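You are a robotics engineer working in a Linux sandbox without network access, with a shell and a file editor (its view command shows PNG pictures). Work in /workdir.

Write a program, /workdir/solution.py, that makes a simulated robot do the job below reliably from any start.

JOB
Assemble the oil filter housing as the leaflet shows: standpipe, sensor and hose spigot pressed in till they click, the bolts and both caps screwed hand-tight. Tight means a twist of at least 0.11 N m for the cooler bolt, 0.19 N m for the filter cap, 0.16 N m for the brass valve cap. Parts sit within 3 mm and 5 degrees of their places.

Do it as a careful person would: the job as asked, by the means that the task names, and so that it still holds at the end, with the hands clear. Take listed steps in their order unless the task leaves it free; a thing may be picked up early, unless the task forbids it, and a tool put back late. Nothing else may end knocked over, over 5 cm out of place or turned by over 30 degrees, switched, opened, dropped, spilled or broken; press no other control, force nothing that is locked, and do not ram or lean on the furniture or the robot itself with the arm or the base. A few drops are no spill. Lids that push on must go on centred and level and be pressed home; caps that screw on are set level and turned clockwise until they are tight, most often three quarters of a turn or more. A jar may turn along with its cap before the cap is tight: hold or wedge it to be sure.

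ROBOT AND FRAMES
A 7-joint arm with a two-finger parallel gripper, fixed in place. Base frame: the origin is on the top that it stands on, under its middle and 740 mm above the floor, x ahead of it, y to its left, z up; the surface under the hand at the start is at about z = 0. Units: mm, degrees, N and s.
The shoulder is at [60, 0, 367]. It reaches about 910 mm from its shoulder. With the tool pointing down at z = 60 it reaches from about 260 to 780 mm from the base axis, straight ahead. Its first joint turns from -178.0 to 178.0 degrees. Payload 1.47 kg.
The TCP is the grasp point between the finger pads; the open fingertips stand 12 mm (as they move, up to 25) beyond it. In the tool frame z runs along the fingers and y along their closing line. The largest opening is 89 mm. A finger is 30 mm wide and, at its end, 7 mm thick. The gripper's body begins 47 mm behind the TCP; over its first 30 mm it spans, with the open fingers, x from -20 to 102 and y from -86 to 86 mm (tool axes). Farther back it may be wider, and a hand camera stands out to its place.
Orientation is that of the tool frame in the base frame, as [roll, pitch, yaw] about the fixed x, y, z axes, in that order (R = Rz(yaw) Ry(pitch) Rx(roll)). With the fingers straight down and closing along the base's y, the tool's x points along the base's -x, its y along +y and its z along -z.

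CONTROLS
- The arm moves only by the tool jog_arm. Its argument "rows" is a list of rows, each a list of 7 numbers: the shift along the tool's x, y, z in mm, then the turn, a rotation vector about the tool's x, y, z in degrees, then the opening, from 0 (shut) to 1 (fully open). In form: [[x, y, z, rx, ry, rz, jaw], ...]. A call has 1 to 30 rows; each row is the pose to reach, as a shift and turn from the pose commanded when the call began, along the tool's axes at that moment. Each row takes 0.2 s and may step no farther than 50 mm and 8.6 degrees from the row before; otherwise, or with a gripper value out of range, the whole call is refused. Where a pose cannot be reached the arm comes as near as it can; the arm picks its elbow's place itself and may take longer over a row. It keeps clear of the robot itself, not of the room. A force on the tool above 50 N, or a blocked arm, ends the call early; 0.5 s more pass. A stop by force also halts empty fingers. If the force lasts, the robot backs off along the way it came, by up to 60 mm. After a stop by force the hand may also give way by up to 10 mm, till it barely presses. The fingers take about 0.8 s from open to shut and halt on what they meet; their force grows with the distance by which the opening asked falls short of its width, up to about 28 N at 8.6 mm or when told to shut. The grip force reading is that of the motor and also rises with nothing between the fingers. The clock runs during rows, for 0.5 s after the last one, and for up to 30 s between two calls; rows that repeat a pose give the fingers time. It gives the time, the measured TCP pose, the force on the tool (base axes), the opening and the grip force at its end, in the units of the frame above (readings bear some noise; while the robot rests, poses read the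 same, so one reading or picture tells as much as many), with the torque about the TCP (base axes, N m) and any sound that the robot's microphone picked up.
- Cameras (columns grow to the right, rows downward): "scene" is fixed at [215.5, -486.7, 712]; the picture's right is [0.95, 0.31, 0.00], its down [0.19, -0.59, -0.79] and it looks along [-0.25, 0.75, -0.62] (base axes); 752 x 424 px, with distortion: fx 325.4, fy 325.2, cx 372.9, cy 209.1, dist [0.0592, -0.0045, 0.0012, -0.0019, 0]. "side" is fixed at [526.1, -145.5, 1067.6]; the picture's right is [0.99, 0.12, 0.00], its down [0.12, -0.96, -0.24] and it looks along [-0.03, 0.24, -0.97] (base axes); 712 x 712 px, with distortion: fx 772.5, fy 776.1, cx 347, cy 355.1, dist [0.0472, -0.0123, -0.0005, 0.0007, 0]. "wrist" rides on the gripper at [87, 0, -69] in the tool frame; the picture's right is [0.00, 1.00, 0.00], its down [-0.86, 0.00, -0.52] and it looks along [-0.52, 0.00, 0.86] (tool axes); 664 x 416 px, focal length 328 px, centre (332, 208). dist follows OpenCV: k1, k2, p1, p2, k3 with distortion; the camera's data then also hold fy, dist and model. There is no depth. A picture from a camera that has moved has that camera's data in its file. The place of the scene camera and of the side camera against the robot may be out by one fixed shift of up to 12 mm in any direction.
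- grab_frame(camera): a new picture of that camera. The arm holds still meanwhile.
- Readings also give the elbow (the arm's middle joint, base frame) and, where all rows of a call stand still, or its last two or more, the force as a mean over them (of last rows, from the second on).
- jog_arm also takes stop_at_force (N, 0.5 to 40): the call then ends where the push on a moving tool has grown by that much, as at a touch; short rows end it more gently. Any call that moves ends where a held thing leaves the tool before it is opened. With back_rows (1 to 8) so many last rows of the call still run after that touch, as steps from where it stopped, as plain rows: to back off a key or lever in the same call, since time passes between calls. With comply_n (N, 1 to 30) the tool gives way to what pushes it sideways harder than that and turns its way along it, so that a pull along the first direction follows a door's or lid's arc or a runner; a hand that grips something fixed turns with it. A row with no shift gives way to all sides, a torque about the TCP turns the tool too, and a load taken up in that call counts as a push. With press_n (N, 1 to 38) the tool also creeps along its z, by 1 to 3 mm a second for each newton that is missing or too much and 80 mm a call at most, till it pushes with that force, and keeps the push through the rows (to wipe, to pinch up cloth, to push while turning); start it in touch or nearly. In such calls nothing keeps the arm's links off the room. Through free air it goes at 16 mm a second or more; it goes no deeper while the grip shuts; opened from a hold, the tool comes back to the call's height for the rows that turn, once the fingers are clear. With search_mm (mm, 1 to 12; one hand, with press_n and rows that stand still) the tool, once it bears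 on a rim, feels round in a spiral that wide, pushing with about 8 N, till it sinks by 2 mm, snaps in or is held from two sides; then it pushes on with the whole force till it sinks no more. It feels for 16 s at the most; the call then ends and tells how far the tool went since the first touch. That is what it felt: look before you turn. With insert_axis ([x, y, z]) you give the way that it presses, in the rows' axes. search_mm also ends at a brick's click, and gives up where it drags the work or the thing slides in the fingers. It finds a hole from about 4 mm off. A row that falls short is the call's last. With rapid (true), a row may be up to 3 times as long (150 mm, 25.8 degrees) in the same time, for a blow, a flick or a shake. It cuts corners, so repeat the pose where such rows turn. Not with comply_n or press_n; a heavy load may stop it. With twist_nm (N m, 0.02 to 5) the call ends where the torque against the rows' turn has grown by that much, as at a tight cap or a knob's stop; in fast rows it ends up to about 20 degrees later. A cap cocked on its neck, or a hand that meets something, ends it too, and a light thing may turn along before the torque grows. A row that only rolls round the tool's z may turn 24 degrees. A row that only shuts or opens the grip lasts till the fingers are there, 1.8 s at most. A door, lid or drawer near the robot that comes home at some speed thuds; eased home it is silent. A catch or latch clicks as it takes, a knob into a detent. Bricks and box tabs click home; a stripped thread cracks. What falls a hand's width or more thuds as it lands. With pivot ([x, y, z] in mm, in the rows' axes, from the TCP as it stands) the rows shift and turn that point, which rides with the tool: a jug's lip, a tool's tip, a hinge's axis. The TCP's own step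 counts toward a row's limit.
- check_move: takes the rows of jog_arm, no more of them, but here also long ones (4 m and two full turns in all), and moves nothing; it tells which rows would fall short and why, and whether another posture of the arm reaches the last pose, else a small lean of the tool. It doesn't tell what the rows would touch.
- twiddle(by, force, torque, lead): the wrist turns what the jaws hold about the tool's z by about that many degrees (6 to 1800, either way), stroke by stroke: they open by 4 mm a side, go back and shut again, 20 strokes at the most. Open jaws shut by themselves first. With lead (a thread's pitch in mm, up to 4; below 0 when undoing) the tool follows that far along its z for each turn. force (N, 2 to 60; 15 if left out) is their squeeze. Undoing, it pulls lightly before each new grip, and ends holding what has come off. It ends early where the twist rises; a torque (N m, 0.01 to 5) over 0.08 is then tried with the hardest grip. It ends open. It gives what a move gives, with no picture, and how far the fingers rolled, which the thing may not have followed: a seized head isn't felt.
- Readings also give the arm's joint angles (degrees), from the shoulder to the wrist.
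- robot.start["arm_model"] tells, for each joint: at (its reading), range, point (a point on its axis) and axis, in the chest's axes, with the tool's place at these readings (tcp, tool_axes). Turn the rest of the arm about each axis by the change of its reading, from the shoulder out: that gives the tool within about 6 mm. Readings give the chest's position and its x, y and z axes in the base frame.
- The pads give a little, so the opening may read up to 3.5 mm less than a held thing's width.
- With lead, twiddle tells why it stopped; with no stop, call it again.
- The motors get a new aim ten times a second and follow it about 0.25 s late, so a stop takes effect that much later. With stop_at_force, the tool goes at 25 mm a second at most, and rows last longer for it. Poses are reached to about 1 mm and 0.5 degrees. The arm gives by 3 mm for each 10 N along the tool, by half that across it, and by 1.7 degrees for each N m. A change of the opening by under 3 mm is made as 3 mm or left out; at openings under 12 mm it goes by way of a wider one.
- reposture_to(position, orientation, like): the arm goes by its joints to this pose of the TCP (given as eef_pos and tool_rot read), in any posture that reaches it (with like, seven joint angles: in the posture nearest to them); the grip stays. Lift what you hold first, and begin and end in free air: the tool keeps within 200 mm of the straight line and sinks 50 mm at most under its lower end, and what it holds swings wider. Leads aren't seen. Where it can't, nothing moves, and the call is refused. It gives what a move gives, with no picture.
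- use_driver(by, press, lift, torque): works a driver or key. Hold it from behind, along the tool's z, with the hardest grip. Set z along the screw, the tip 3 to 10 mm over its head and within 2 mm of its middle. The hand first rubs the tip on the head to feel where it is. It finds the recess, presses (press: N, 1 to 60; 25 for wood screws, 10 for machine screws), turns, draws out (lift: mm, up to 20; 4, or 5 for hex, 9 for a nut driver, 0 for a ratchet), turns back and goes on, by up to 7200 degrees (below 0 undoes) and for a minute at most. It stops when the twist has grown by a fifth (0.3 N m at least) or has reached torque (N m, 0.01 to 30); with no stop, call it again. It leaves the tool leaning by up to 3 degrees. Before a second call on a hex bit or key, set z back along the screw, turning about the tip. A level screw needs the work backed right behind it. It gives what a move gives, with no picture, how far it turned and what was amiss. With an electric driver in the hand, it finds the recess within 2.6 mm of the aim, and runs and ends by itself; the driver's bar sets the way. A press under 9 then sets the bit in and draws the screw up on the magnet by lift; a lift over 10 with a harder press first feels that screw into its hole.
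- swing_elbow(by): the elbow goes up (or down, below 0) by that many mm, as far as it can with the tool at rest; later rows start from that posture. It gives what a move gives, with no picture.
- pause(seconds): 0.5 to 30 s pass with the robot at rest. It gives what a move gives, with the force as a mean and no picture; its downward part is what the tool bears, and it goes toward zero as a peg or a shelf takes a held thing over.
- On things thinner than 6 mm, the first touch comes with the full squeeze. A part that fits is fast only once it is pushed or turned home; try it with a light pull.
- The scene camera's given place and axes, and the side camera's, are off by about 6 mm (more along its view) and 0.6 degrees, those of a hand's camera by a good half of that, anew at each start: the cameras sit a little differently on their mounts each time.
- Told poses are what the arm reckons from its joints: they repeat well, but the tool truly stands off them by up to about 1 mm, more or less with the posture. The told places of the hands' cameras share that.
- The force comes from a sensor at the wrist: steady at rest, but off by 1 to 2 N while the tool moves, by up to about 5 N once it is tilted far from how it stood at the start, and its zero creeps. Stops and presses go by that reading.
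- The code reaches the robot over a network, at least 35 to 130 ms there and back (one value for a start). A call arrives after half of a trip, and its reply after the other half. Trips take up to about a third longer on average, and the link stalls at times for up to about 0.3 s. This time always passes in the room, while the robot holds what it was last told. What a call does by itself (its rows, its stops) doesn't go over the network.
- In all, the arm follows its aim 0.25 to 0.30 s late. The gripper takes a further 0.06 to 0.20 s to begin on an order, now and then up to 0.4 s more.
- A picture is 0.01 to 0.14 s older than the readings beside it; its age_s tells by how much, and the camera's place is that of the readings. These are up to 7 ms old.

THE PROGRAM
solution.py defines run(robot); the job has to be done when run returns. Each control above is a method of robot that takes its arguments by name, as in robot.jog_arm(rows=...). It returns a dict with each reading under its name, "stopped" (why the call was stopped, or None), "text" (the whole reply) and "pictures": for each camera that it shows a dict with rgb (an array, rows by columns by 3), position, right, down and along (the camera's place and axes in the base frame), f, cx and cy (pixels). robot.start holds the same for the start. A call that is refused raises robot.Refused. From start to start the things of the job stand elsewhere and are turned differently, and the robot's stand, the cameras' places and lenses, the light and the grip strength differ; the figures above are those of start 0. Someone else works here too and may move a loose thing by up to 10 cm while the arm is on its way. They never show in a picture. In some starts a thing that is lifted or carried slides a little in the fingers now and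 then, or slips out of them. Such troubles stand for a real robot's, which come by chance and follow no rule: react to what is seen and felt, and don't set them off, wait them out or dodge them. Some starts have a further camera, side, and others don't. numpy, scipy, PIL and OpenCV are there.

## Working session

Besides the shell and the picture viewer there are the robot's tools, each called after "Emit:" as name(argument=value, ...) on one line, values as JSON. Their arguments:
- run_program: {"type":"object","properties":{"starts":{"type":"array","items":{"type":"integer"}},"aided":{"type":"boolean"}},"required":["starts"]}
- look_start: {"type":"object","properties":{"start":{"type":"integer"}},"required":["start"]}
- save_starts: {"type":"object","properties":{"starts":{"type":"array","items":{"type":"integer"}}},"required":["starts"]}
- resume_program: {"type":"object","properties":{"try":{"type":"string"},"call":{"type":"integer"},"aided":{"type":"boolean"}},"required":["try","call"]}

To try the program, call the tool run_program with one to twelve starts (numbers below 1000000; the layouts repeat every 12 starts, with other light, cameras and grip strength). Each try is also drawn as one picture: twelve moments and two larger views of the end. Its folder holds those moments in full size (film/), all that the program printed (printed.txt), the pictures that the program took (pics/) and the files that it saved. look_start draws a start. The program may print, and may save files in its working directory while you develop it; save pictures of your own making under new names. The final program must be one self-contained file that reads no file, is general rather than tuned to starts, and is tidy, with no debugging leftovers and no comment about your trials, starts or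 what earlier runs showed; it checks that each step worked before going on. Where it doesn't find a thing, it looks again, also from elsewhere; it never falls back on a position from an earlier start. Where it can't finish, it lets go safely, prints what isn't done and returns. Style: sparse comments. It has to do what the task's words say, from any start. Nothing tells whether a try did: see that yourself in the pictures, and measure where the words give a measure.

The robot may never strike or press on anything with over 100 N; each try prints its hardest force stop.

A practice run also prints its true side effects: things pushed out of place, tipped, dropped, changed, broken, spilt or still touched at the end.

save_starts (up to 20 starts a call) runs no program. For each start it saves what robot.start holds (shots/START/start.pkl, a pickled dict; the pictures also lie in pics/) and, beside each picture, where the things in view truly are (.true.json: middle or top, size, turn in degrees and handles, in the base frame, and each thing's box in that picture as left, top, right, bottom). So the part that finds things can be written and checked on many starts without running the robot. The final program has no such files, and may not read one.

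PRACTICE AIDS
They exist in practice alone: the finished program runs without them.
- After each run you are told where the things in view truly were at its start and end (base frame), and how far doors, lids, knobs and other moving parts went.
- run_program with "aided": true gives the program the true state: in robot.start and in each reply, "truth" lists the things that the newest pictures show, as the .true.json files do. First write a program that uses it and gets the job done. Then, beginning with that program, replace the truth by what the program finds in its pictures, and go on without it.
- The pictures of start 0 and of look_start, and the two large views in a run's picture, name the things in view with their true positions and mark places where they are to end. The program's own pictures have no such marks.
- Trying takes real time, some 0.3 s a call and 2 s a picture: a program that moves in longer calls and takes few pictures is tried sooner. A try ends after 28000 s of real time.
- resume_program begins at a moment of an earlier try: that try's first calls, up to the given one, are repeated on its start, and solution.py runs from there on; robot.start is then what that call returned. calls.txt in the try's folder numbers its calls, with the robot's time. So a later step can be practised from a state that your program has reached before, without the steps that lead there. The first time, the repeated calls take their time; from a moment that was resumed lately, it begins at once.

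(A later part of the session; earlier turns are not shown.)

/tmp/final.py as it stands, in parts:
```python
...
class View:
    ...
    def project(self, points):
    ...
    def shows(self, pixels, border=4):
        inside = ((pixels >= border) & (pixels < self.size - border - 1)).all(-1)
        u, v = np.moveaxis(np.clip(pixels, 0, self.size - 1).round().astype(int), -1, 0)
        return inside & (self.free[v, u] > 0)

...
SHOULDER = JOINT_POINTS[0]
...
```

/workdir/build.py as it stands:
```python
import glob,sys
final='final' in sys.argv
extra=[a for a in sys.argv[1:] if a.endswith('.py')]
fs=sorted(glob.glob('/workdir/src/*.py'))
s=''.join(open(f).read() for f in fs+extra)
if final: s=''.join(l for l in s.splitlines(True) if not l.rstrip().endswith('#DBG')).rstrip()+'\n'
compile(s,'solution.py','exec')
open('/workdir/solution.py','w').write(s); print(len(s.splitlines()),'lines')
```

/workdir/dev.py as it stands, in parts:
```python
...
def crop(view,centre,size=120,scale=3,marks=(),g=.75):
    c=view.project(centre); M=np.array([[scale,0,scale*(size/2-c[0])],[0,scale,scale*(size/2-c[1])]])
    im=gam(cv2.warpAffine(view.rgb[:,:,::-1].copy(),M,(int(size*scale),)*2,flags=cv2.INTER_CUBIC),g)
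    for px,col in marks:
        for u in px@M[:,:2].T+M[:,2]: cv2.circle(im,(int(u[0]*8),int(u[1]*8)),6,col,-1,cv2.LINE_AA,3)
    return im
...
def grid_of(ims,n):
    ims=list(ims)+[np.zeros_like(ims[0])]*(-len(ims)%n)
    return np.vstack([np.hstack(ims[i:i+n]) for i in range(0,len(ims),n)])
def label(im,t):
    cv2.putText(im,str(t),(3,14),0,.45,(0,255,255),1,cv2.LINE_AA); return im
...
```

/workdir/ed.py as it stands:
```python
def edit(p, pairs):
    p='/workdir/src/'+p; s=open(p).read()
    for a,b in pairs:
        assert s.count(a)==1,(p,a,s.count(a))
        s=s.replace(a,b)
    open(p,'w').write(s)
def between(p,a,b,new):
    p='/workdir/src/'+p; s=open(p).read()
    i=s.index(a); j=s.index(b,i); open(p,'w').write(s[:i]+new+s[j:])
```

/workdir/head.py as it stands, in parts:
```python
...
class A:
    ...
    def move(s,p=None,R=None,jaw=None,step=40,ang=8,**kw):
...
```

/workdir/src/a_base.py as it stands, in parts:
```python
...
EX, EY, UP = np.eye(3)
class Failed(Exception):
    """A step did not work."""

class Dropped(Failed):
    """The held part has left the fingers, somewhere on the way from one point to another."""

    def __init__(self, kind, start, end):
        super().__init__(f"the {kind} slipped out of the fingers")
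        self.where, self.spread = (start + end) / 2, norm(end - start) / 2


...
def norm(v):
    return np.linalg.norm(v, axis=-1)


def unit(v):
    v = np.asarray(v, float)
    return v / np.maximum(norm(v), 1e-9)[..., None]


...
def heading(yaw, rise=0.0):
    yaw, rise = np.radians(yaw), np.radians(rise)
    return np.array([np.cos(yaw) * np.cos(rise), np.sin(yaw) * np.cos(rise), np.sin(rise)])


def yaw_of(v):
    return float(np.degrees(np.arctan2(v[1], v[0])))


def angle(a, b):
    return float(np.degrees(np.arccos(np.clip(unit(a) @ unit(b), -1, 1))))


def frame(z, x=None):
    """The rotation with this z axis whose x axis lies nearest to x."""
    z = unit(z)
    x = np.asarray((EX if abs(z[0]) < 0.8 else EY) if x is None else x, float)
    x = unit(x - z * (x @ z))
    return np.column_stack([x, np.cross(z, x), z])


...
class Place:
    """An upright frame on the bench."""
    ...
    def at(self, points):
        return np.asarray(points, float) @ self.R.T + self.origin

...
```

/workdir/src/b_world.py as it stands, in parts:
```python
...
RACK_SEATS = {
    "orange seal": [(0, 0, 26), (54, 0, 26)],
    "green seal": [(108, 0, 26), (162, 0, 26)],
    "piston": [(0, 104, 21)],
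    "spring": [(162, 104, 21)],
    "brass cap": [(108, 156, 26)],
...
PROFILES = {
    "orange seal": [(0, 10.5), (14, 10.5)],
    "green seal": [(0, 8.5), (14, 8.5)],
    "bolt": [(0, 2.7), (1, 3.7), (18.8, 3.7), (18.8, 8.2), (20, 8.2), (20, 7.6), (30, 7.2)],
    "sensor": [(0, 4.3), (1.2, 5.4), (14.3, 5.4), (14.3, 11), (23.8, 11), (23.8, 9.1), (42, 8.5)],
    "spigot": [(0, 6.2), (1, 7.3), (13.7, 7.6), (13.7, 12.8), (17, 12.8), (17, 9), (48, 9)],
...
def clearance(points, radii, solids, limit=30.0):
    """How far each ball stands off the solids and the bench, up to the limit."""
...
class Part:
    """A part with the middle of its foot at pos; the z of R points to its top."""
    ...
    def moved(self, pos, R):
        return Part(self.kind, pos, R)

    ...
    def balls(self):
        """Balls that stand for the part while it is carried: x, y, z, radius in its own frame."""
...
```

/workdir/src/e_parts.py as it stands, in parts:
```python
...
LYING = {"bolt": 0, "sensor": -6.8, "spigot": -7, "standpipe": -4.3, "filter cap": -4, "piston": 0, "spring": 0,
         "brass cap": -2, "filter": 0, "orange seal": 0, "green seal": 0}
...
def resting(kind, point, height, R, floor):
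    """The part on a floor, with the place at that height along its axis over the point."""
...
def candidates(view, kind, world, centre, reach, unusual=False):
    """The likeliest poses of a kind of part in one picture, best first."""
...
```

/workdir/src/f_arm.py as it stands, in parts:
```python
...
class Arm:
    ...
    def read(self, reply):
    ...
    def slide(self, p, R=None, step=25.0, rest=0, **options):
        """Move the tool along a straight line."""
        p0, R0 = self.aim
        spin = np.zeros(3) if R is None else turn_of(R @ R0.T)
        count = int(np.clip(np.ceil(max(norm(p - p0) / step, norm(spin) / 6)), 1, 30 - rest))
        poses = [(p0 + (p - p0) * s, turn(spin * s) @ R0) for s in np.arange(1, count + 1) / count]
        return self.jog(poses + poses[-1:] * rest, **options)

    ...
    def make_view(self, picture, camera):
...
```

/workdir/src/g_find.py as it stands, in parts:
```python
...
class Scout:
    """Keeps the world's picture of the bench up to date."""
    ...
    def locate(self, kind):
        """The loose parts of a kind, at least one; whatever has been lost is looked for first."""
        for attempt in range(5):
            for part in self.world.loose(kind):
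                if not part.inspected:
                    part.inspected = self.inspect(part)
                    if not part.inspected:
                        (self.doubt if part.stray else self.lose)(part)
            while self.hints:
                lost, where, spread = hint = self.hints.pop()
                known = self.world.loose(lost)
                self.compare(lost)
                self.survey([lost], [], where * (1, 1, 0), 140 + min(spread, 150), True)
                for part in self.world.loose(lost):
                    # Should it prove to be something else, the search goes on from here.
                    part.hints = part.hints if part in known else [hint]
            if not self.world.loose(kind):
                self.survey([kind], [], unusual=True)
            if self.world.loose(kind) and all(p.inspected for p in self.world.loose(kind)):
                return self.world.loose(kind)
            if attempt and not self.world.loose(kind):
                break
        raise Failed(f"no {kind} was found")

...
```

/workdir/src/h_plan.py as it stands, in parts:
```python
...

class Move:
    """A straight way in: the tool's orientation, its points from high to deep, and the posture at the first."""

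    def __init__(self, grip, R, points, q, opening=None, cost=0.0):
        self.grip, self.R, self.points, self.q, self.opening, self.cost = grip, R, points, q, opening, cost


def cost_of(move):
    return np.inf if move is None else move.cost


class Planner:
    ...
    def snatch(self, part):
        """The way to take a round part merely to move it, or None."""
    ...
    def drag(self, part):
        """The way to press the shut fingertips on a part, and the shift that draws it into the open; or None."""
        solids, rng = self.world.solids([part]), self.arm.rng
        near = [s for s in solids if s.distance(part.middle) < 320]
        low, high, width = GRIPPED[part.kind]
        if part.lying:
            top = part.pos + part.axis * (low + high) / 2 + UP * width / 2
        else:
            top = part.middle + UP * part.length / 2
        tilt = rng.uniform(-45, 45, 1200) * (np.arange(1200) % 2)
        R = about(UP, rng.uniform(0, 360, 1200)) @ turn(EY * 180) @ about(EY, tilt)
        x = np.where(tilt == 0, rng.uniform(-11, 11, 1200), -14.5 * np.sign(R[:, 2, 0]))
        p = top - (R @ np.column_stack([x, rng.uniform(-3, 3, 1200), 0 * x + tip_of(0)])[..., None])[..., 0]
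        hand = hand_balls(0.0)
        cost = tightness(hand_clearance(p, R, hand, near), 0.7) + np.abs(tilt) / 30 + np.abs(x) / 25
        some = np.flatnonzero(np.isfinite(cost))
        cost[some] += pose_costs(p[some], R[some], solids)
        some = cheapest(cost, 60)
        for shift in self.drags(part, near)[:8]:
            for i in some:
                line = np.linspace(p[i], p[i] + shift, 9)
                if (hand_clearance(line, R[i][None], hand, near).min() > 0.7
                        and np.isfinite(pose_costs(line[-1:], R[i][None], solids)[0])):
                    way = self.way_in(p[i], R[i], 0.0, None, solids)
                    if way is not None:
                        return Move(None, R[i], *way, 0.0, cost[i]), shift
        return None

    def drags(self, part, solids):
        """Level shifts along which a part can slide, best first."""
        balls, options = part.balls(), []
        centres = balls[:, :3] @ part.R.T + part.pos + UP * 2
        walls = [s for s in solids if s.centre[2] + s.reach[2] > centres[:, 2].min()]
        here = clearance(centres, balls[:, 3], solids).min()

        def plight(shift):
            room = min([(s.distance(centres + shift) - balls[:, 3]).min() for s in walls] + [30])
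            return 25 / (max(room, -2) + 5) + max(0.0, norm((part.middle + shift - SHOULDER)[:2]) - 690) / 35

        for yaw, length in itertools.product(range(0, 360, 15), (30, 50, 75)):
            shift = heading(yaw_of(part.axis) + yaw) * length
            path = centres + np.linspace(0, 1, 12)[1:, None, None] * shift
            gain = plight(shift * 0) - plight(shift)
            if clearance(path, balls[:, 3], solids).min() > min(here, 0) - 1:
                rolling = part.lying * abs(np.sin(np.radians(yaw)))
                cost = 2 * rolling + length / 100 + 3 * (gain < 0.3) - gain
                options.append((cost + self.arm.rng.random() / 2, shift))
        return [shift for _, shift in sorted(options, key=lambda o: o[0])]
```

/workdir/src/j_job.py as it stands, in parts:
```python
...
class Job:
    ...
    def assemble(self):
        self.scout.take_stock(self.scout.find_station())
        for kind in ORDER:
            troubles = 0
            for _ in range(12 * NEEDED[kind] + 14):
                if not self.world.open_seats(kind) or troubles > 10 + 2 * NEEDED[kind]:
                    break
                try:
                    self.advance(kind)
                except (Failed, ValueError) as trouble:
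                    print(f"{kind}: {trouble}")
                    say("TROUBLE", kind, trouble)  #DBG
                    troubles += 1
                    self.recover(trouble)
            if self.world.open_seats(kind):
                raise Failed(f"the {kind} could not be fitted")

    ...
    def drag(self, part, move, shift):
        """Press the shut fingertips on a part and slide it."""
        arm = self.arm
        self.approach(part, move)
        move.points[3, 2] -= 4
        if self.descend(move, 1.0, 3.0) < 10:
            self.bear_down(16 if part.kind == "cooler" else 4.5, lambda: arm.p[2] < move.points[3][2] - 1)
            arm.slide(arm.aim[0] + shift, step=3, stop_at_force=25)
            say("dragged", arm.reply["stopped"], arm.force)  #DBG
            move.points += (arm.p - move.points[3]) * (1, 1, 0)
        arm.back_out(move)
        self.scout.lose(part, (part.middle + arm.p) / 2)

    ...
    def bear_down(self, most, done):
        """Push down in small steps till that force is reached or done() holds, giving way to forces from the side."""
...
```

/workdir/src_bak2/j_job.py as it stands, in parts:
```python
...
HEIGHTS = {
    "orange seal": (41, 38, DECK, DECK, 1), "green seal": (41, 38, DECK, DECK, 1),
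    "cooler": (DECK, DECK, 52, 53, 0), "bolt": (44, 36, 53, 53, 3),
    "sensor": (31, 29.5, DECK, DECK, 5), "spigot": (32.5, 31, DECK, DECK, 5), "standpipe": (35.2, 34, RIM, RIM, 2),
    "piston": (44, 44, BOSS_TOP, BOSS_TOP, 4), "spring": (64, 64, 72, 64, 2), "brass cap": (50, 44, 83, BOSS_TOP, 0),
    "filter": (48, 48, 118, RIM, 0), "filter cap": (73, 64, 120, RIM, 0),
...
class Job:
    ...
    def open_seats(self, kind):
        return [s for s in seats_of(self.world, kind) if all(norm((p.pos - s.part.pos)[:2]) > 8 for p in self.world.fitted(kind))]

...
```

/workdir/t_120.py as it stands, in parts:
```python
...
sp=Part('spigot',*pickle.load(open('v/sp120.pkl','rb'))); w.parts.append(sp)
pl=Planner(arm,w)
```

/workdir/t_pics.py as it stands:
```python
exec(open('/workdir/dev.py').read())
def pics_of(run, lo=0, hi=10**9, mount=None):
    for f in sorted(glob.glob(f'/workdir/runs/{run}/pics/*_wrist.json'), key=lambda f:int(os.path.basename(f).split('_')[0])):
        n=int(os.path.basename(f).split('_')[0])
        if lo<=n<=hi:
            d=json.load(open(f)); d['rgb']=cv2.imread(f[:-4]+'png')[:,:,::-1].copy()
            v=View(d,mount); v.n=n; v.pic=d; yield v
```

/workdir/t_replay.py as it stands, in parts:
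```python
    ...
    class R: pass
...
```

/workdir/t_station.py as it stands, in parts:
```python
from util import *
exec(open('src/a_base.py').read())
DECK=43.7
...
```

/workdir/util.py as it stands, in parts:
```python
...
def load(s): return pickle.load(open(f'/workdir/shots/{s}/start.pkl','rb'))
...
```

```bash
cd /workdir && export OMP_NUM_THREADS=1 && cp -r src src_v1 && python3 - <<'E'
from ed import *
edit('a_base.py',[('''class Dropped(Failed):''','''class Missing(Failed):
    """A search of the whole bench has not turned up a part."""


class Dropped(Failed):''')])
edit('g_find.py',[('raise Failed(f"no {kind} was found")','raise Missing(f"no {kind} was found")')])
edit('j_job.py',[("                    troubles += 1\n","                    troubles += 4 if isinstance(trouble, Missing) else 1\n"),
('''            self.bear_down(16 if part.kind == "cooler" else 4.5, lambda: arm.p[2] < move.points[3][2] - 1)
            arm.slide(arm.aim[0] + shift, step=3, stop_at_force=25)
''','''            # A small part would be flicked away by a firm press.
            press, most = (16, 25) if part.kind == "cooler" else (2.3, 7)
            self.bear_down(press, lambda: arm.p[2] < move.points[3][2] - 1)
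            arm.slide(arm.aim[0] + shift, step=3, stop_at_force=most)
''')])
edit('h_plan.py',[('''class Move:
''','''def far_side(part):
    """The side of a lying part that faces away from the arm, if the part must not roll any farther that way."""
    away, across = (part.middle - SHOULDER) * (1, 1, 0), np.cross(UP, part.axis)
    return across * (across @ unit(away)) * (part.lying and norm(away) > 740)


class Move:
'''),
("            top = part.pos + part.axis * (low + high) / 2 + UP * width / 2\n","            top = part.pos + part.axis * (low + high) / 2 + (UP + 0.35 * far_side(part)) * width / 2\n"),
("tilt = rng.uniform(-45, 45, 1200)","tilt = rng.uniform(-62, 62, 1200)"),
('''            if clearance(path, balls[:, 3], solids).min() > min(here, 0) - 1:
''','''            # Fingertips that cross a round part to its near side squeeze it out on the far side.
            if shift @ far_side(part) > -3 and clearance(path, balls[:, 3], solids).min() > min(here, 0) - 1:
''')])
E
cat > x_drag.py <<'E'

def resume(job):
    import sys
    w, arm = job.world, job.arm
    s = 131 if arm.reply["t"] > 1580 else 120
    arm.mount, ho, hy, ro, ry, lo, ly = pickle.load(open(f'/workdir/v/st{s}.pkl', 'rb'))
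    w.housing, w.rack, w.leaflet = Place(ho, hy), Place(ro, ry), Place(lo, ly)
    arm.rng = np.random.default_rng(int(time.time()))
    for k in ('orange seal', 'green seal', 'cooler', 'bolt') + ('sensor',) * (s == 120):
        for seat in w.open_seats(k):
            if s == 131 and k == 'bolt' and norm(seat.part.pos[:2] - (439, 207)) < 9: continue
            p = seat.part.moved(seat.part.pos.copy(), seat.part.R); p.fitted = True; p.pos[2] = HEIGHTS[k][1]; w.parts.append(p)
    for k in ('piston', 'spring', 'brass cap'): w.parts.append(Part(k, w.rack.at(RACK_SEATS[k][0]), np.eye(3)))
    lie = lambda k, x, y, yaw, z=0: resting(k, np.array([x, y, 0.]), PROFILES[k][-1][0] / 2, frame(heading(yaw, LYING[k]), UP), z)
    if s == 120:
        w.parts += [Part('spigot', *pickle.load(open('/workdir/v/sp120.pkl', 'rb'))), Part('filter', (257, 327, 0), np.eye(3)), lie('standpipe', 353, 300, 98), lie('filter cap', 179, 198, 148)]
    else:
        w.parts += [lie('bolt', 368, 185.3, -8, 8), Part('filter', (248, 256, 0), np.eye(3)), lie('spigot', 559, 37, 83)]
    for p in w.parts: p.inspected = p.kind not in ('bolt', 'spigot')
    job.scout.take_stock = job.scout.find_station = lambda *a: None
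    take, locate = job.take, job.scout.locate
    def once(part, move, seated=False):
        take(part, move, seated); say("TAKEN"); raise KeyError("taken")
    def bounded(kind):
        if COUNT[0] > 150: raise KeyError("enough")
        return locate(kind)
    job.take, job.scout.locate = once, bounded
    job.leave = lambda: None
E
python3 build.py x_drag.py; python3 - <<'E'
exec(open('/workdir/t_120.py').read())
for i in range(4):
    d=pl.drag(sp); print('drag',d and (round(d[0].cost,1),d[1],'tilt',round(angle(d[0].R[:,2],-UP))))
sc=Scout(arm,w); vs=[arm.make_view(p.pic,'wrist') for p in pics_of('034_start120',658,668)]
r=max((c for v in vs for c in candidates(v,'spigot',w,sp.middle,150)),key=lambda c:c.score); print('rolled to',r.middle,yaw_of(r.axis),norm((r.middle-SHOULDER)[:2]))
w.parts.remove(sp); w.parts.append(r); d=pl.drag(r); print('rolled: drag',d and (round(d[0].cost,1),d[1],'tilt',round(angle(d[0].R[:,2],-UP))),'snatch',cost_of(pl.snatch(r)))
E
paste <(ls runs/034_start120/pics | grep wrist.png | sort -n | tail -n +2) <(grep grab runs/034_start120/calls.txt) | awk -F_ '$1>600 && $1<662'; sed -n 575,600p runs/034_start120/calls.txt | awk '{printf "%s:%s:%s ",$1,$2,substr($4,1,4)}'; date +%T
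```

```text
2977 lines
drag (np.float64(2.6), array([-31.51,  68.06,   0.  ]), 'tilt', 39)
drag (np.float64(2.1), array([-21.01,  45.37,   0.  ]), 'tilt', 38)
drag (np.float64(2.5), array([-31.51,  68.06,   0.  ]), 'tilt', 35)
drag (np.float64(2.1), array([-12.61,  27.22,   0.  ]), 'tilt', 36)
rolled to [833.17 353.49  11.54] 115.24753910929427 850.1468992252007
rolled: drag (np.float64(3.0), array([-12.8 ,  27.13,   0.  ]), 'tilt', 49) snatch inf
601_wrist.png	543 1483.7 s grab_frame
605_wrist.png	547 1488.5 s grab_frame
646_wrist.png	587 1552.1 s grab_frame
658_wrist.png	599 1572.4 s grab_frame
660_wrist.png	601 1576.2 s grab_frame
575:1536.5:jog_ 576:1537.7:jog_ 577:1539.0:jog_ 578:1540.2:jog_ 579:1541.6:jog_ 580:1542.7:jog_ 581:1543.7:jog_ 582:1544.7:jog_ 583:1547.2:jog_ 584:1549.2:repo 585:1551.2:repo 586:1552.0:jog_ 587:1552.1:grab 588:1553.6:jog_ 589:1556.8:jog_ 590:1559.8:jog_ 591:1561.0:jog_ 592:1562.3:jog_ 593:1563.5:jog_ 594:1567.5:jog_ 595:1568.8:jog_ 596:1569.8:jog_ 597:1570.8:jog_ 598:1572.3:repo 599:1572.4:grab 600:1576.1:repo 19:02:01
```

Emit:
resume_program(try="runs/034_start120", call=583, aided=true)

```text
start 120: the program ran to its end; ended at 1706 s after 93 calls; force stops 0; side effects: oh spigot is still touched; picture: runs/036_start120/film.png
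truly, at the start (base frame, mm): large orange seal middle [649.0, 110.0, 33.0], turned 8.0 degrees; small green seal middle [756.0, 125.0, 33.0], turned 8.0 degrees; small green seal middle [809.0, 133.0, 33.0], turned 8.0 degrees; large orange seal middle [703.0, 118.0, 33.0], turned 8.0 degrees; new oil cooler middle [436.0, -46.0, 24.0], turned -153.0 degrees; oil filter middle [257.0, 327.0, 36.0], turned -23.0 degrees; valve piston middle [635.0, 213.0, 35.0], turned 8.0 degrees; valve spring middle [795.0, 236.0, 31.0], turned 8.0 degrees; cooler bolt middle [603.0, 10.0, 9.0], turned 128.0 degrees; cooler bolt middle [736.0, 36.0, 9.0], turned 68.0 degrees; cooler bolt middle [417.0, 267.0, 9.0], turned -37.0 degrees; cooler bolt middle [652.0, 353.0, 9.0], turned -141.0 degrees; white standpipe middle [353.0, 300.0, 13.0], turned 8.0 degrees; filter cap middle [179.0, 198.0, 31.0], turned 58.0 degrees; brass valve cap middle [734.0, 280.0, 48.0], turned 8.0 degrees; oil pressure sensor middle [588.0, 204.0, 11.0], turned 115.0 degrees
truly, at the end (base frame, mm): large orange seal middle [424.0, 165.0, 45.0], turned 125.0 degrees; small green seal middle [487.0, 165.0, 45.0], turned 69.0 degrees; small green seal middle [424.0, 205.0, 45.0], turned 26.0 degrees; large orange seal middle [488.0, 205.0, 45.0], turned 65.0 degrees; new oil cooler middle [455.0, 185.0, 68.0], turned 180.0 degrees; oil filter middle [257.0, 327.0, 36.0], turned -23.0 degrees; valve piston middle [635.0, 213.0, 35.0], turned 8.0 degrees; valve spring middle [795.0, 236.0, 31.0], turned 8.0 degrees; cooler bolt middle [389.0, 157.0, 51.0], turned 158.0 degrees; cooler bolt middle [521.0, 213.0, 51.0], turned -69.0 degrees; cooler bolt middle [521.0, 157.0, 51.0], turned -61.0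 degrees; cooler bolt middle [389.0, 213.0, 51.0], turned 135.0 degrees; white standpipe middle [353.0, 300.0, 13.0], turned 8.0 degrees; filter cap middle [179.0, 198.0, 31.0], turned 58.0 degrees; brass valve cap middle [734.0, 280.0, 48.0], turned 8.0 degrees; oil pressure sensor middle [436.0, 117.0, 51.0], turned 97.0 degrees
Traceback (most recent call last):
  File "solution.py", line 2892, in run
    job.assemble()
    ~~~~~~~~~~~~^^
  File "solution.py", line 2464, in assemble
    self.advance(kind)
    ~~~~~~~~~~~~^^^^^^
  File "solution.py", line 2499, in advance
    return self.fetch(parts, stage)
           ~~~~~~~~~~^^^^^^^^^^^^^^
  File "solution.py", line 2531, in fetch
    self.take(part, move)
    ~~~~~~~~~^^^^^^^^^^^^
  File "solution.py", line 2972, in once
    take(part, move, seated); say("TAKEN"); raise KeyError("taken")
                                            ^^^^^^^^^^^^^^^^^^^^^^^
KeyError: 'taken'
Stopped: 'taken'. Not done: spigot, standpipe, piston, spring, brass cap, filter, filter cap.
```

Emit:
resume_program(try="runs/034_start131", call=672, aided=true)

```text
start 131: the program ran to its end; ended at 1675 s after 53 calls; force stops 1, the hardest at 50 N; side effects: oh bolt is still touched; picture: runs/037_start131/film.png
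truly, at the start (base frame, mm): large orange seal middle [628.0, 79.0, 33.0], turned 0.0 degrees; small green seal middle [736.0, 79.0, 33.0], turned 0.0 degrees; small green seal middle [790.0, 78.0, 33.0], turned 0.0 degrees; large orange seal middle [682.0, 79.0, 33.0], turned 0.0 degrees; new oil cooler middle [209.0, 113.0, 24.0], turned 27.0 degrees; oil filter middle [248.0, 257.0, 36.0], turned 21.0 degrees; valve piston middle [628.0, 183.0, 35.0], turned 0.0 degrees; valve spring middle [790.0, 182.0, 31.0], turned 0.0 degrees; cooler bolt middle [369.0, 186.0, 17.0], turned 171.0 degrees; cooler bolt middle [865.0, 129.0, 9.0], turned -120.0 degrees; cooler bolt middle [475.0, 315.0, 9.0], turned -101.0 degrees; cooler bolt middle [751.0, 358.0, 9.0], turned -112.0 degrees; white standpipe middle [747.0, -17.0, 13.0], turned 70.0 degrees; filter cap middle [52.0, 308.0, 31.0], turned 25.0 degrees; brass valve cap middle [736.0, 235.0, 48.0], turned 0.0 degrees; oil pressure sensor middle [761.0, 27.0, 11.0], turned -55.0 degrees
truly, at the end (base frame, mm): large orange seal middle [474.0, 215.0, 45.0], turned 29.0 degrees; small green seal middle [538.0, 215.0, 45.0], turned 150.0 degrees; small green seal middle [473.0, 255.0, 45.0], turned 30.0 degrees; large orange seal middle [538.0, 255.0, 45.0], turned 143.0 degrees; new oil cooler middle [505.0, 234.0, 68.0], turned 0.0 degrees; oil filter middle [248.0, 257.0, 36.0], turned 21.0 degrees; valve piston middle [628.0, 183.0, 35.0], turned 0.0 degrees; valve spring middle [790.0, 182.0, 31.0], turned 0.0 degrees; cooler bolt middle [289.0, 197.0, 93.0], turned -180.0 degrees; cooler bolt middle [571.0, 207.0, 51.0], turned -43.0 degrees; cooler bolt middle [439.0, 263.0, 51.0], turned -111.0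 degrees; cooler bolt middle [571.0, 263.0, 51.0], turned -43.0 degrees; white standpipe middle [747.0, -17.0, 13.0], turned 70.0 degrees; filter cap middle [52.0, 308.0, 31.0], turned 25.0 degrees; brass valve cap middle [736.0, 235.0, 48.0], turned 0.0 degrees; oil pressure sensor middle [761.0, 27.0, 11.0], turned -55.0 degrees
Traceback (most recent call last):
  File "solution.py", line 2892, in run
    job.assemble()
    ~~~~~~~~~~~~^^
  File "solution.py", line 2464, in assemble
    self.advance(kind)
    ~~~~~~~~~~~~^^^^^^
  File "solution.py", line 2505, in advance
    placed = self.insert(self.take(part, move), seat)
                         ~~~~~~~~~^^^^^^^^^^^^
  File "solution.py", line 2972, in once
    take(part, move, seated); say("TAKEN"); raise KeyError("taken")
                                            ^^^^^^^^^^^^^^^^^^^^^^^
KeyError: 'taken'
Stopped: 'taken'. Not done: bolt, sensor, spigot, standpipe, piston, spring, brass cap, filter, filter cap.
```

```bash
cd /workdir; for d in $(ls -d runs/* | tail -2); do echo "== $d"; grep '^## ' $d/trace.txt | cut -c4-150 | sed 's/  */ /g' | head -50; done
```

```text
== runs/036_start120
[6] inspected spigot 0.86 [ 0.03 -0.11 0.21] rise -7 
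[6] DRAG spigot [-20.78 45.48 0. ] 2.1
[11] confirm spigot 0.9 [-0.01 -0.59 -0. ] 0.0
[16] bear 23.5:2/0 23.2:3/1 
[17] dragged None [-0.8 0.1 -1.1]
[22] found spigot 0.9 1 [814.51 342.68 11.86] 
[30] tumbled 0.89 0.89 0 tilt 97 
[30] inspected spigot 0.89 [ 0.2 0.49 -0.01] rise -7 
[30] DRAG spigot [-28.13 41.34 0. ] 2.2
[35] confirm spigot 0.89 [-0.58 -0.48 -0. ] 0.1
[40] bear 24.0:2/0 23.7:4/1 
[41] dragged None [-0.6 0.5 -0.4]
[46] found spigot 0.91 1 [811.19 348.65 11.86] 
[54] tumbled 0.91 0.83 9 tilt 105 
[54] inspected spigot 0.91 [ 0.04 0.56 -0. ] rise -7 
[54] DRAG spigot [-19.69 22.64 0. ] 2.0
[59] confirm spigot 0.89 [-0.12 0.08 -0. ] 0.4
[64] bear 24.2:2/1 24.2:3/2 
[65] dragged None [-0.8 0. -1.4]
[74] tumbled 0.9 0.89 0 tilt 97 
[74] examined spigot 0.86 0.9 [800.48 354.36 11.85]
[74] found spigot 0.9 2 [800.48 354.36 11.85] 
[81] tumbled 0.9 0.9 2 tilt 99 
[81] inspected spigot 0.9 [ 0.05 -0.34 0. ] rise -7 
[81] SNATCH spigot 11.1 width 26.0 31.0 [-17.65 -1.88 19.48]
[86] confirm spigot 0.9 [-0.3 0.27 0. ] 0.5
[90] shut 24.4 of 26.0 27.6 [-1.1 0. -1.3] at [ 0.67 -0.23 0.44]
[93] lifted 24.4 [-1. -0.2 -1.9]
[93] TAKEN
[93] END cpu 17 t 1705.7 pictures 20
== runs/037_start131
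[7] inspected bolt 0.69 [0.25 0.4 0.08] rise -1 <truth [0.8, 0.3, 0.7] tilt 90>
[7] DRAG bolt [-74.32 10.1 0. ] 0.7
[12] confirm: not in view
[16] bear 22.9:4/2 
[17] dragged None [ 1.1 -0.2 1.2]
[32] tumbled 0.69 0.84 117 tilt 63 <truth [0.7, 1.7, -0.5] tilt 65>
[32] examined bolt 0.65 0.84 [289.28 195.3 9.55]
[32] found bolt 0.84 2 [289.28 195.3 9.55] <truth [0.7, 1.7, -0.5] tilt 65>
[40] tumbled 0.78 0.78 0 tilt 64 <truth [0.5, 1.3, -0.6] tilt 65>
[40] inspected bolt 0.78 [ 0.13 0.41 -0.01] rise 26 <truth [0.6, 1.3, -0.5] tilt 65>
[40] PLAN bolt 5.8 lean 76 to [-66. -28. 44.] 
[46] confirm bolt 0.86 [-0.96 -0.35 0. ] 0.7
[50] shut 14.8 of 14 27.8 [ 1.3 -0.2 0. ] at [ 0.3 0.14 -0.11]
[53] lifted 14.8 [ 0.6 0.3 -0.3]
[53] TAKEN
[53] END cpu 11 t 1675.1 pictures 14
```

```bash
cd /workdir && export OMP_NUM_THREADS=1 && grep -c 'passed its limit' runs/037_start131/trace.txt; for r in 030 031; do for d in runs/${r}_*; do grep -o ' w[0-9]* ' $d/trace.txt | tail -1 | tr -d '\n'; done; echo; done; python3 build.py final && awk 'length>120' solution.py | wc -l && grep -c 'DBG\|pickle\|/workdir' solution.py; diff final_v1.py.txt solution.py; cp solution.py final_v2.py.txt; python3 -c "import solution; print('imports ok')"
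```

```text
0
 w1714  w1596  w1612  w1648  w2378  w1635  w1537  w1791  w1779  w1684  w1780  w1767 
 w1639  w2008  w2027  w2071  w2308  w1982  w2073  w2753  w2269  w2017  w2206  w2328 
2860 lines
0
0
21a22,25
> class Missing(Failed):
>     """A search of the whole bench has not turned up a part."""
> 
> 
1837c1841
<         raise Failed(f"no {kind} was found")
---
>         raise Missing(f"no {kind} was found")
2117a2122,2127
> def far_side(part):
>     """The side of a lying part that faces away from the arm, if the part must not roll any farther that way."""
>     away, across = (part.middle - SHOULDER) * (1, 1, 0), np.cross(UP, part.axis)
>     return across * (across @ unit(away)) * (part.lying and norm(away) > 740)
> 
> 
2350c2360
<             top = part.pos + part.axis * (low + high) / 2 + UP * width / 2
---
>             top = part.pos + part.axis * (low + high) / 2 + (UP + 0.35 * far_side(part)) * width / 2
2353c2363
<         tilt = rng.uniform(-45, 45, 1200) * (np.arange(1200) % 2)
---
>         tilt = rng.uniform(-62, 62, 1200) * (np.arange(1200) % 2)
2387c2397,2398
<             if clearance(path, balls[:, 3], solids).min() > min(here, 0) - 1:
---
>             # Fingertips that cross a round part to its near side squeeze it out on the far side.
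>             if shift @ far_side(part) > -3 and clearance(path, balls[:, 3], solids).min() > min(here, 0) - 1:
2439c2450
<                     troubles += 1
---
>                     troubles += 4 if isinstance(trouble, Missing) else 1
2610,2611c2621,2624
<             self.bear_down(16 if part.kind == "cooler" else 4.5, lambda: arm.p[2] < move.points[3][2] - 1)
<             arm.slide(arm.aim[0] + shift, step=3, stop_at_force=25)
---
>             # A small part would be flicked away by a firm press.
>             press, most = (16, 25) if part.kind == "cooler" else (2.3, 7)
>             self.bear_down(press, lambda: arm.p[2] < move.points[3][2] - 1)
>             arm.slide(arm.aim[0] + shift, step=3, stop_at_force=most)
imports ok
```

Emit:
run_program(starts=[132,135,136,143], aided=false)

```text
start 132: the program ran to its end; ended at 2619 s after 1252 calls; force stops 0; side effects: none; picture: runs/038_start132/film.png
truly, at the start (base frame, mm): large orange seal middle [649.0, 110.0, 33.0], turned 8.0 degrees; small green seal middle [756.0, 125.0, 33.0], turned 8.0 degrees; small green seal middle [809.0, 133.0, 33.0], turned 8.0 degrees; large orange seal middle [703.0, 118.0, 33.0], turned 8.0 degrees; new oil cooler middle [436.0, -46.0, 24.0], turned -153.0 degrees; oil filter middle [257.0, 327.0, 36.0], turned -23.0 degrees; valve piston middle [635.0, 213.0, 35.0], turned 8.0 degrees; valve spring middle [795.0, 236.0, 31.0], turned 8.0 degrees; cooler bolt middle [603.0, 10.0, 9.0], turned 128.0 degrees; cooler bolt middle [736.0, 36.0, 9.0], turned 68.0 degrees; cooler bolt middle [417.0, 267.0, 9.0], turned -37.0 degrees; cooler bolt middle [652.0, 353.0, 9.0], turned -141.0 degrees; white standpipe middle [353.0, 300.0,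 13.0], turned 8.0 degrees; filter cap middle [179.0, 198.0, 31.0], turned 58.0 degrees; brass valve cap middle [734.0, 280.0, 48.0], turned 8.0 degrees; oil pressure sensor middle [588.0, 204.0, 11.0], turned 115.0 degrees
truly, at the end (base frame, mm): large orange seal middle [423.0, 165.0, 45.0], turned 6.0 degrees; small green seal middle [487.0, 165.0, 45.0], turned 69.0 degrees; small green seal middle [423.0, 205.0, 45.0], turned 28.0 degrees; large orange seal middle [487.0, 205.0, 45.0], turned 127.0 degrees; new oil cooler middle [455.0, 185.0, 68.0], turned 180.0 degrees; oil filter middle [257.0, 327.0, 36.0], turned -23.0 degrees; valve piston middle [635.0, 213.0, 35.0], turned 8.0 degrees; valve spring middle [795.0, 236.0, 31.0], turned 8.0 degrees; cooler bolt middle [521.0, 157.0, 51.0], turned -139.0 degrees; cooler bolt middle [389.0, 213.0, 51.0], turned 128.0 degrees; cooler bolt middle [521.0, 213.0, 51.0], turned -67.0 degrees; cooler bolt middle [389.0, 157.0, 51.0], turned -132.0 degrees; white standpipe middle [353.0, 300.0, 13.0], turned 8.0 degrees; filter cap middle [179.0, 198.0, 31.0], turned 58.0 degrees; brass valve cap middle [734.0, 280.0, 48.0], turned 8.0 degrees; oil pressure sensor middle [436.0, 117.0, 51.0], turned 87.0 degrees
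cooler: the cooler slipped out of the fingers
spigot: the part is out of the hand's reach
spigot: the part is out of the hand's reach
spigot: no spigot was found
spigot: no spigot was found
spigot: no spigot was found
Stopped: the spigot could not be fitted. Not done: spigot, standpipe, piston, spring, brass cap, filter, filter cap.

start 135: the program ran to its end; ended at 2230 s after 999 calls; force stops 0; side effects: none; picture: runs/038_start135/film.png
truly, at the start (base frame, mm): large orange seal middle [505.0, -271.0, 33.0], turned -42.0 degrees; small green seal middle [585.0, -343.0, 33.0], turned -42.0 degrees; small green seal middle [625.0, -379.0, 33.0], turned -42.0 degrees; large orange seal middle [545.0, -307.0, 33.0], turned -42.0 degrees; new oil cooler middle [236.0, -126.0, 24.0], turned -45.0 degrees; oil filter middle [440.0, 8.0, 36.0], turned 48.0 degrees; valve piston middle [575.0, -194.0, 35.0], turned -42.0 degrees; valve spring middle [695.0, -302.0, 31.0], turned -42.0 degrees; cooler bolt middle [533.0, -437.0, 9.0], turned 108.0 degrees; cooler bolt middle [577.0, -61.0, 9.0], turned -25.0 degrees; cooler bolt middle [364.0, -323.0, 9.0], turned -131.0 degrees; cooler bolt middle [751.0, -388.0, 9.0], turned 4.0 degrees; white standpipe middle [755.0, -195.0, 13.0], turned -162.0 degrees; filter cap middle [222.0, 192.0, 31.0], turned -108.0 degrees; brass valve cap middle [690.0, -227.0, 48.0], turned -42.0 degrees; oil pressure sensor middle [512.0, -103.0, 19.0], turned 139.0 degrees
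truly, at the end (base frame, mm): large orange seal middle [490.0, -129.0, 45.0], turned -64.0 degrees; small green seal middle [461.0, -157.0, 45.0], turned -102.0 degrees; small green seal middle [444.0, -84.0, 45.0], turned 59.0 degrees; large orange seal middle [416.0, -112.0, 45.0], turned -90.0 degrees; new oil cooler middle [453.0, -120.0, 68.0], turned -45.0 degrees; oil filter middle [350.0, -18.0, 84.0], turned 32.0 degrees; valve piston middle [341.0, -106.0, 58.0], turned 55.0 degrees; valve spring middle [341.0, -106.0, 74.0], turned -70.0 degrees; cooler bolt middle [519.0, -147.0, 51.0], turned -97.0 degrees; cooler bolt middle [386.0, -93.0, 51.0], turned -127.0 degrees; cooler bolt middle [426.0, -54.0, 51.0], turned 48.0 degrees; cooler bolt middle [479.0, -187.0, 51.0], turned -82.0 degrees; white standpipe middle [350.0, -18.0, 76.0], turned -99.0 degrees; filter cap middle [222.0, 192.0, 31.0], turned -108.0 degrees; brass valve cap middle [342.0, -105.0, 66.0], turned 1.0 degrees; oil pressure sensor middle [391.0, -155.0, 51.0], turned -76.0 degrees
brass cap: the brass cap slipped out of the fingers
filter cap: there is no free way for the arm
filter cap: there is no free way for the arm
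filter cap: there is no free way for the arm
filter cap: there is no free way for the arm
filter cap: there is no free way for the arm
filter cap: there is no free way for the arm
filter cap: there is no free way for the arm
filter cap: there is no free way for the arm
filter cap: there is no free way for the arm
filter cap: there is no free way for the arm
filter cap: there is no free way for the arm
filter cap: there is no free way for the arm
filter cap: there is no free way for the arm
Stopped: the filter cap could not be fitted. Not done: filter cap.

start 136: the program ran to its end; ended at 2500 s after 1041 calls; force stops 0; side effects: none; picture: runs/038_start136/film.png
truly, at the start (base frame, mm): large orange seal middle [596.0, 159.0, 33.0], turned -6.0 degrees; small green seal middle [703.0, 147.0, 33.0], turned -6.0 degrees; small green seal middle [757.0, 141.0, 33.0], turned -6.0 degrees; large orange seal middle [650.0, 153.0, 33.0], turned -6.0 degrees; new oil cooler middle [235.0, 376.0, 24.0], turned -12.0 degrees; oil filter middle [370.0, 359.0, 36.0], turned -16.0 degrees; valve piston middle [607.0, 262.0, 35.0], turned -6.0 degrees; valve spring middle [768.0, 245.0, 31.0], turned -6.0 degrees; cooler bolt middle [480.0, 293.0, 17.0], turned 145.0 degrees; cooler bolt middle [570.0, -13.0, 9.0], turned 88.0 degrees; cooler bolt middle [659.0, 441.0, 9.0], turned -30.0 degrees; cooler bolt middle [836.0, 230.0, 9.0], turned -107.0 degrees; white standpipe middle [608.0, 59.0, 13.0], turned 91.0 degrees; filter cap middle [297.0, 93.0, 31.0], turned 30.0 degrees; brass valve cap middle [720.0, 302.0, 48.0], turned -6.0 degrees; oil pressure sensor middle [442.0, 312.0, 11.0], turned 43.0 degrees
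truly, at the end (base frame, mm): large orange seal middle [487.0, 255.0, 45.0], turned 164.0 degrees; small green seal middle [487.0, 215.0, 45.0], turned 70.0 degrees; small green seal middle [424.0, 255.0, 45.0], turned 0.0 degrees; large orange seal middle [423.0, 215.0, 45.0], turned -79.0 degrees; new oil cooler middle [455.0, 235.0, 68.0], turned 0.0 degrees; oil filter middle [310.0, 235.0, 84.0], turned 51.0 degrees; valve piston middle [366.0, 167.0, 58.0], turned -149.0 degrees; valve spring middle [366.0, 167.0, 74.0], turned 113.0 degrees; cooler bolt middle [521.0, 207.0, 51.0], turned -152.0 degrees; cooler bolt middle [389.0, 263.0, 51.0], turned -137.0 degrees; cooler bolt middle [521.0, 263.0, 51.0], turned -30.0 degrees; cooler bolt middle [389.0, 207.0, 51.0], turned -80.0 degrees; white standpipe middle [310.0, 235.0, 76.0], turned -54.0 degrees; filter cap middle [310.0, 235.0, 104.0], turned -28.0 degrees; brass valve cap middle [366.0, 167.0, 66.0], turned -141.0 degrees; oil pressure sensor middle [436.0, 167.0, 51.0], turned -62.0 degrees
The oil filter housing is assembled.

start 143: the program ran to its end; ended at 2356 s after 1074 calls; force stops 0; side effects: oh sensor on the floor; picture: runs/038_start143/film.png
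truly, at the start (base frame, mm): large orange seal middle [628.0, 79.0, 33.0], turned 0.0 degrees; small green seal middle [736.0, 79.0, 33.0], turned 0.0 degrees; small green seal middle [790.0, 78.0, 33.0], turned 0.0 degrees; large orange seal middle [682.0, 79.0, 33.0], turned 0.0 degrees; new oil cooler middle [209.0, 113.0, 24.0], turned 27.0 degrees; oil filter middle [248.0, 257.0, 36.0], turned 21.0 degrees; valve piston middle [628.0, 183.0, 35.0], turned 0.0 degrees; valve spring middle [790.0, 182.0, 31.0], turned 0.0 degrees; cooler bolt middle [369.0, 186.0, 17.0], turned 171.0 degrees; cooler bolt middle [865.0, 129.0, 9.0], turned -120.0 degrees; cooler bolt middle [475.0, 315.0, 9.0], turned -101.0 degrees; cooler bolt middle [751.0, 358.0, 9.0], turned -112.0 degrees; white standpipe middle [747.0, -17.0, 13.0], turned 70.0 degrees; filter cap middle [52.0, 308.0, 31.0], turned 25.0 degrees; brass valve cap middle [736.0, 235.0, 48.0], turned 0.0 degrees; oil pressure sensor middle [761.0, 27.0, 11.0], turned -55.0 degrees
truly, at the end (base frame, mm): large orange seal middle [473.0, 215.0, 45.0], turned 23.0 degrees; small green seal middle [538.0, 215.0, 45.0], turned 150.0 degrees; small green seal middle [473.0, 255.0, 45.0], turned 15.0 degrees; large orange seal middle [538.0, 255.0, 45.0], turned 25.0 degrees; new oil cooler middle [505.0, 235.0, 68.0], turned 0.0 degrees; oil filter middle [248.0, 257.0, 36.0], turned 21.0 degrees; valve piston middle [628.0, 183.0, 35.0], turned 0.0 degrees; valve spring middle [790.0, 182.0, 31.0], turned 0.0 degrees; cooler bolt middle [439.0, 207.0, 51.0], turned 75.0 degrees; cooler bolt middle [571.0, 207.0, 51.0], turned -102.0 degrees; cooler bolt middle [439.0, 263.0, 51.0], turned 57.0 degrees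; cooler bolt middle [571.0, 263.0, 51.0], turned 117.0 degrees; white standpipe middle [747.0, -17.0, 13.0], turned 70.0 degrees; filter cap middle [52.0, 308.0, 31.0], turned 25.0 degrees; brass valve cap middle [736.0, 235.0, 48.0], turned 0.0 degrees; oil pressure sensor middle [982.0, 112.0, -729.0], turned 102.0 degrees
bolt: the fingers did not close on the part
sensor: the sensor slipped out of the fingers
sensor: no sensor was found
sensor: no sensor was found
sensor: no sensor was found
Stopped: the sensor could not be fitted. Not done: sensor, spigot, standpipe, piston, spring, brass cap, filter, filter cap.
```

```bash
cd /workdir && cmp solution.py final_v2.py.txt && echo same && ls -d runs/* | tail -4
```

```text
same
runs/038_start132
runs/038_start135
runs/038_start136
runs/038_start143
```

```bash
cd /workdir && export OMP_NUM_THREADS=1 && echo 135; tail -32 runs/038_start135/calls.txt | awk '{printf "%s:%s:%s ",$1,$2,substr($4,1,4)}'; echo; ls runs/038_start135/pics | grep wrist.png | sort -n | tail -4 | tr '\n' ' '; echo; sed -n '/^class Router/,$p' src/c_motion.py; timeout 100 python3 - <<'E' 2>&1 | tail -32
exec(open('/workdir/t_pics.py').read())
P=np.array([817,334,12.]); ims=[]
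for v in pics_of('038_start132',500,1000):
    if v.shows(v.project(P),25) and norm(v.eye-P)<330: ims.append(label(crop(v,P,200,1.05,[(v.project(P)[None],(0,0,255))]),v.n))
print(len(ims)); cv2.imwrite('v/a.png',grid_of(ims[:30],6))
E
```

```text
135
915:2173.5:jog_ 916:2176.5:jog_ 917:2177.7:jog_ 918:2178.9:jog_ 919:2179.9:jog_ 920:2180.9:jog_ 921:2181.9:jog_ 922:2182.9:jog_ 923:2184.7:repo 924:2184.7:grab 925:2187.2:repo 926:2189.5:repo 927:2191.7:repo 928:2191.8:grab 929:2194.4:jog_ 930:2196.6:repo 931:2198.7:repo 932:2200.3:repo 933:2202.1:jog_ 934:2204.0:jog_ 935:2205.8:jog_ 936:2207.7:jog_ 937:2209.5:jog_ 938:2211.4:jog_ 939:2213.3:jog_ 940:2215.1:jog_ 941:2217.0:jog_ 942:2218.9:jog_ 943:2220.7:jog_ 944:2222.6:jog_ 945:2224.2:jog_ 946:2229.7:jog_ 
916_wrist.png 958_wrist.png 989_wrist.png 993_wrist.png 
class Router:
    """Finds a chain of straight moves in joint space that keeps the arm and hand off the solids."""

    def __init__(self, solids, hand, rng, margin):
        self.solids, self.hand, self.rng, self.margin = solids, hand, rng, margin
        self.ends = self.slack = self.low = None

    def fits(self, q):
        off = np.stack([travel(end, q) for end in self.ends], 1)
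        need = np.minimum(self.margin, (self.slack + off * 0.6).min(1))
        return (arm_clearance(q, self.solids, self.hand, self.margin + 1) >= need) & (
            self.lowest(q) >= np.minimum(HEADROOM + 4, (self.low + off * 0.6).min(1)))

    def lowest(self, q):
        p, R = tool_pose(q)
        return (R[:, 2] @ self.hand[:, :3].T - self.hand[:, 3]).min(1) + p[:, 2]

    def reach(self, a, b):
        """The share of the way from a to b that is free."""
        share = np.linspace(0, 1, int(travel(a, b) / 1.6) + 2)[1:]
        for i in range(0, len(share), 24):
            ok = self.fits(a + share[i:i + 24, None] * (b - a))
            if not ok.all():
                return max(0.0, share[i + ok.argmin()] - 2 * share[0])
        return 1.0

    def free(self, a, b):
        return self.fits(a + np.linspace(0.1, 0.9, 7)[:, None] * (b - a)).all() and self.reach(a, b) == 1

    def raised(self, q, height):
        p, R = tool_pose(q)
        inward = unit((SHOULDER - p[0]) * (1, 1, 0)) * (0.5 if q[3] < 60 else 0)
        return np.clip(follow(q, p + (UP + inward) * height, R)[0][0], JOINT_LOW, JOINT_HIGH)

    def route(self, start, goal, rounds=600):
        self.ends = np.array([start, goal])
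        self.slack = arm_clearance(self.ends, self.solids, self.hand, self.margin + 1) - 1.5
        self.low = self.lowest(self.ends) - 3
        if self.free(start, goal):
            return [start, goal]
        for height in (40, 90, 160):
            for way in ([self.raised((start + goal) / 2, height)],
                        [self.raised(start, height), self.raised(goal, height)]):
                path = [start, *way, goal]
                if all(self.free(a, b) for a, b in zip(path, path[1:])):
                    return self.shorten(path)
        return self.grow(start, goal, rounds)

    def grow(self, start, goal, rounds):
        trees = [([start], [-1]), ([goal], [-1])]

        def extend(tree, target, most):
            nodes, parents = tree
            i = int(travel(np.array(nodes), target).argmin())
            full = min(1.0, most / (travel(nodes[i], target) + 1e-6))
            end = nodes[i] + (target - nodes[i]) * full
            share = self.reach(nodes[i], end)
            if share * travel(nodes[i], end) < 2 and share < 1:
                return 0.0
            nodes.append(nodes[i] + (end - nodes[i]) * share)
            parents.append(i)
            return share * full

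        for n in range(rounds):
            one, other = trees[n % 2], trees[1 - n % 2]
            if n < 4:
                target = self.raised(one[0][0], 120 if n < 2 else 250)
            else:
                centre = start + (goal - start) * self.rng.random()
                target = np.clip(centre + self.rng.normal(0, 25 + 50 * self.rng.random(), 7), JOINT_LOW, JOINT_HIGH)
            if extend(one, target, 50) and extend(other, one[0][-1], 1e4) == 1:
                halves = []
                for nodes, parents in trees:
                    i, half = len(nodes) - 1, []
                    while i >= 0:
                        half.append(nodes[i])
                        i = parents[i]
                    halves.append(half)
                return self.shorten(halves[0][::-1] + halves[1][1:])
        return None

    def shorten(self, path):
        for _ in range(3):
            out, i = [path[0]], 0
            while i < len(path) - 1:
                i = next(j for j in range(len(path) - 1, i, -1) if j == i + 1 or self.free(path[i], path[j]))
                out.append(path[i])
            for i in range(1, len(out) - 1):
                for share in (0.6, 0.3):
                    q = out[i] + ((out[i - 1] + out[i + 1]) / 2 - out[i]) * share
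                    if self.free(out[i - 1], q) and self.free(q, out[i + 1]):
                        out[i] = q
                        break
            path = out
        return path
32
```

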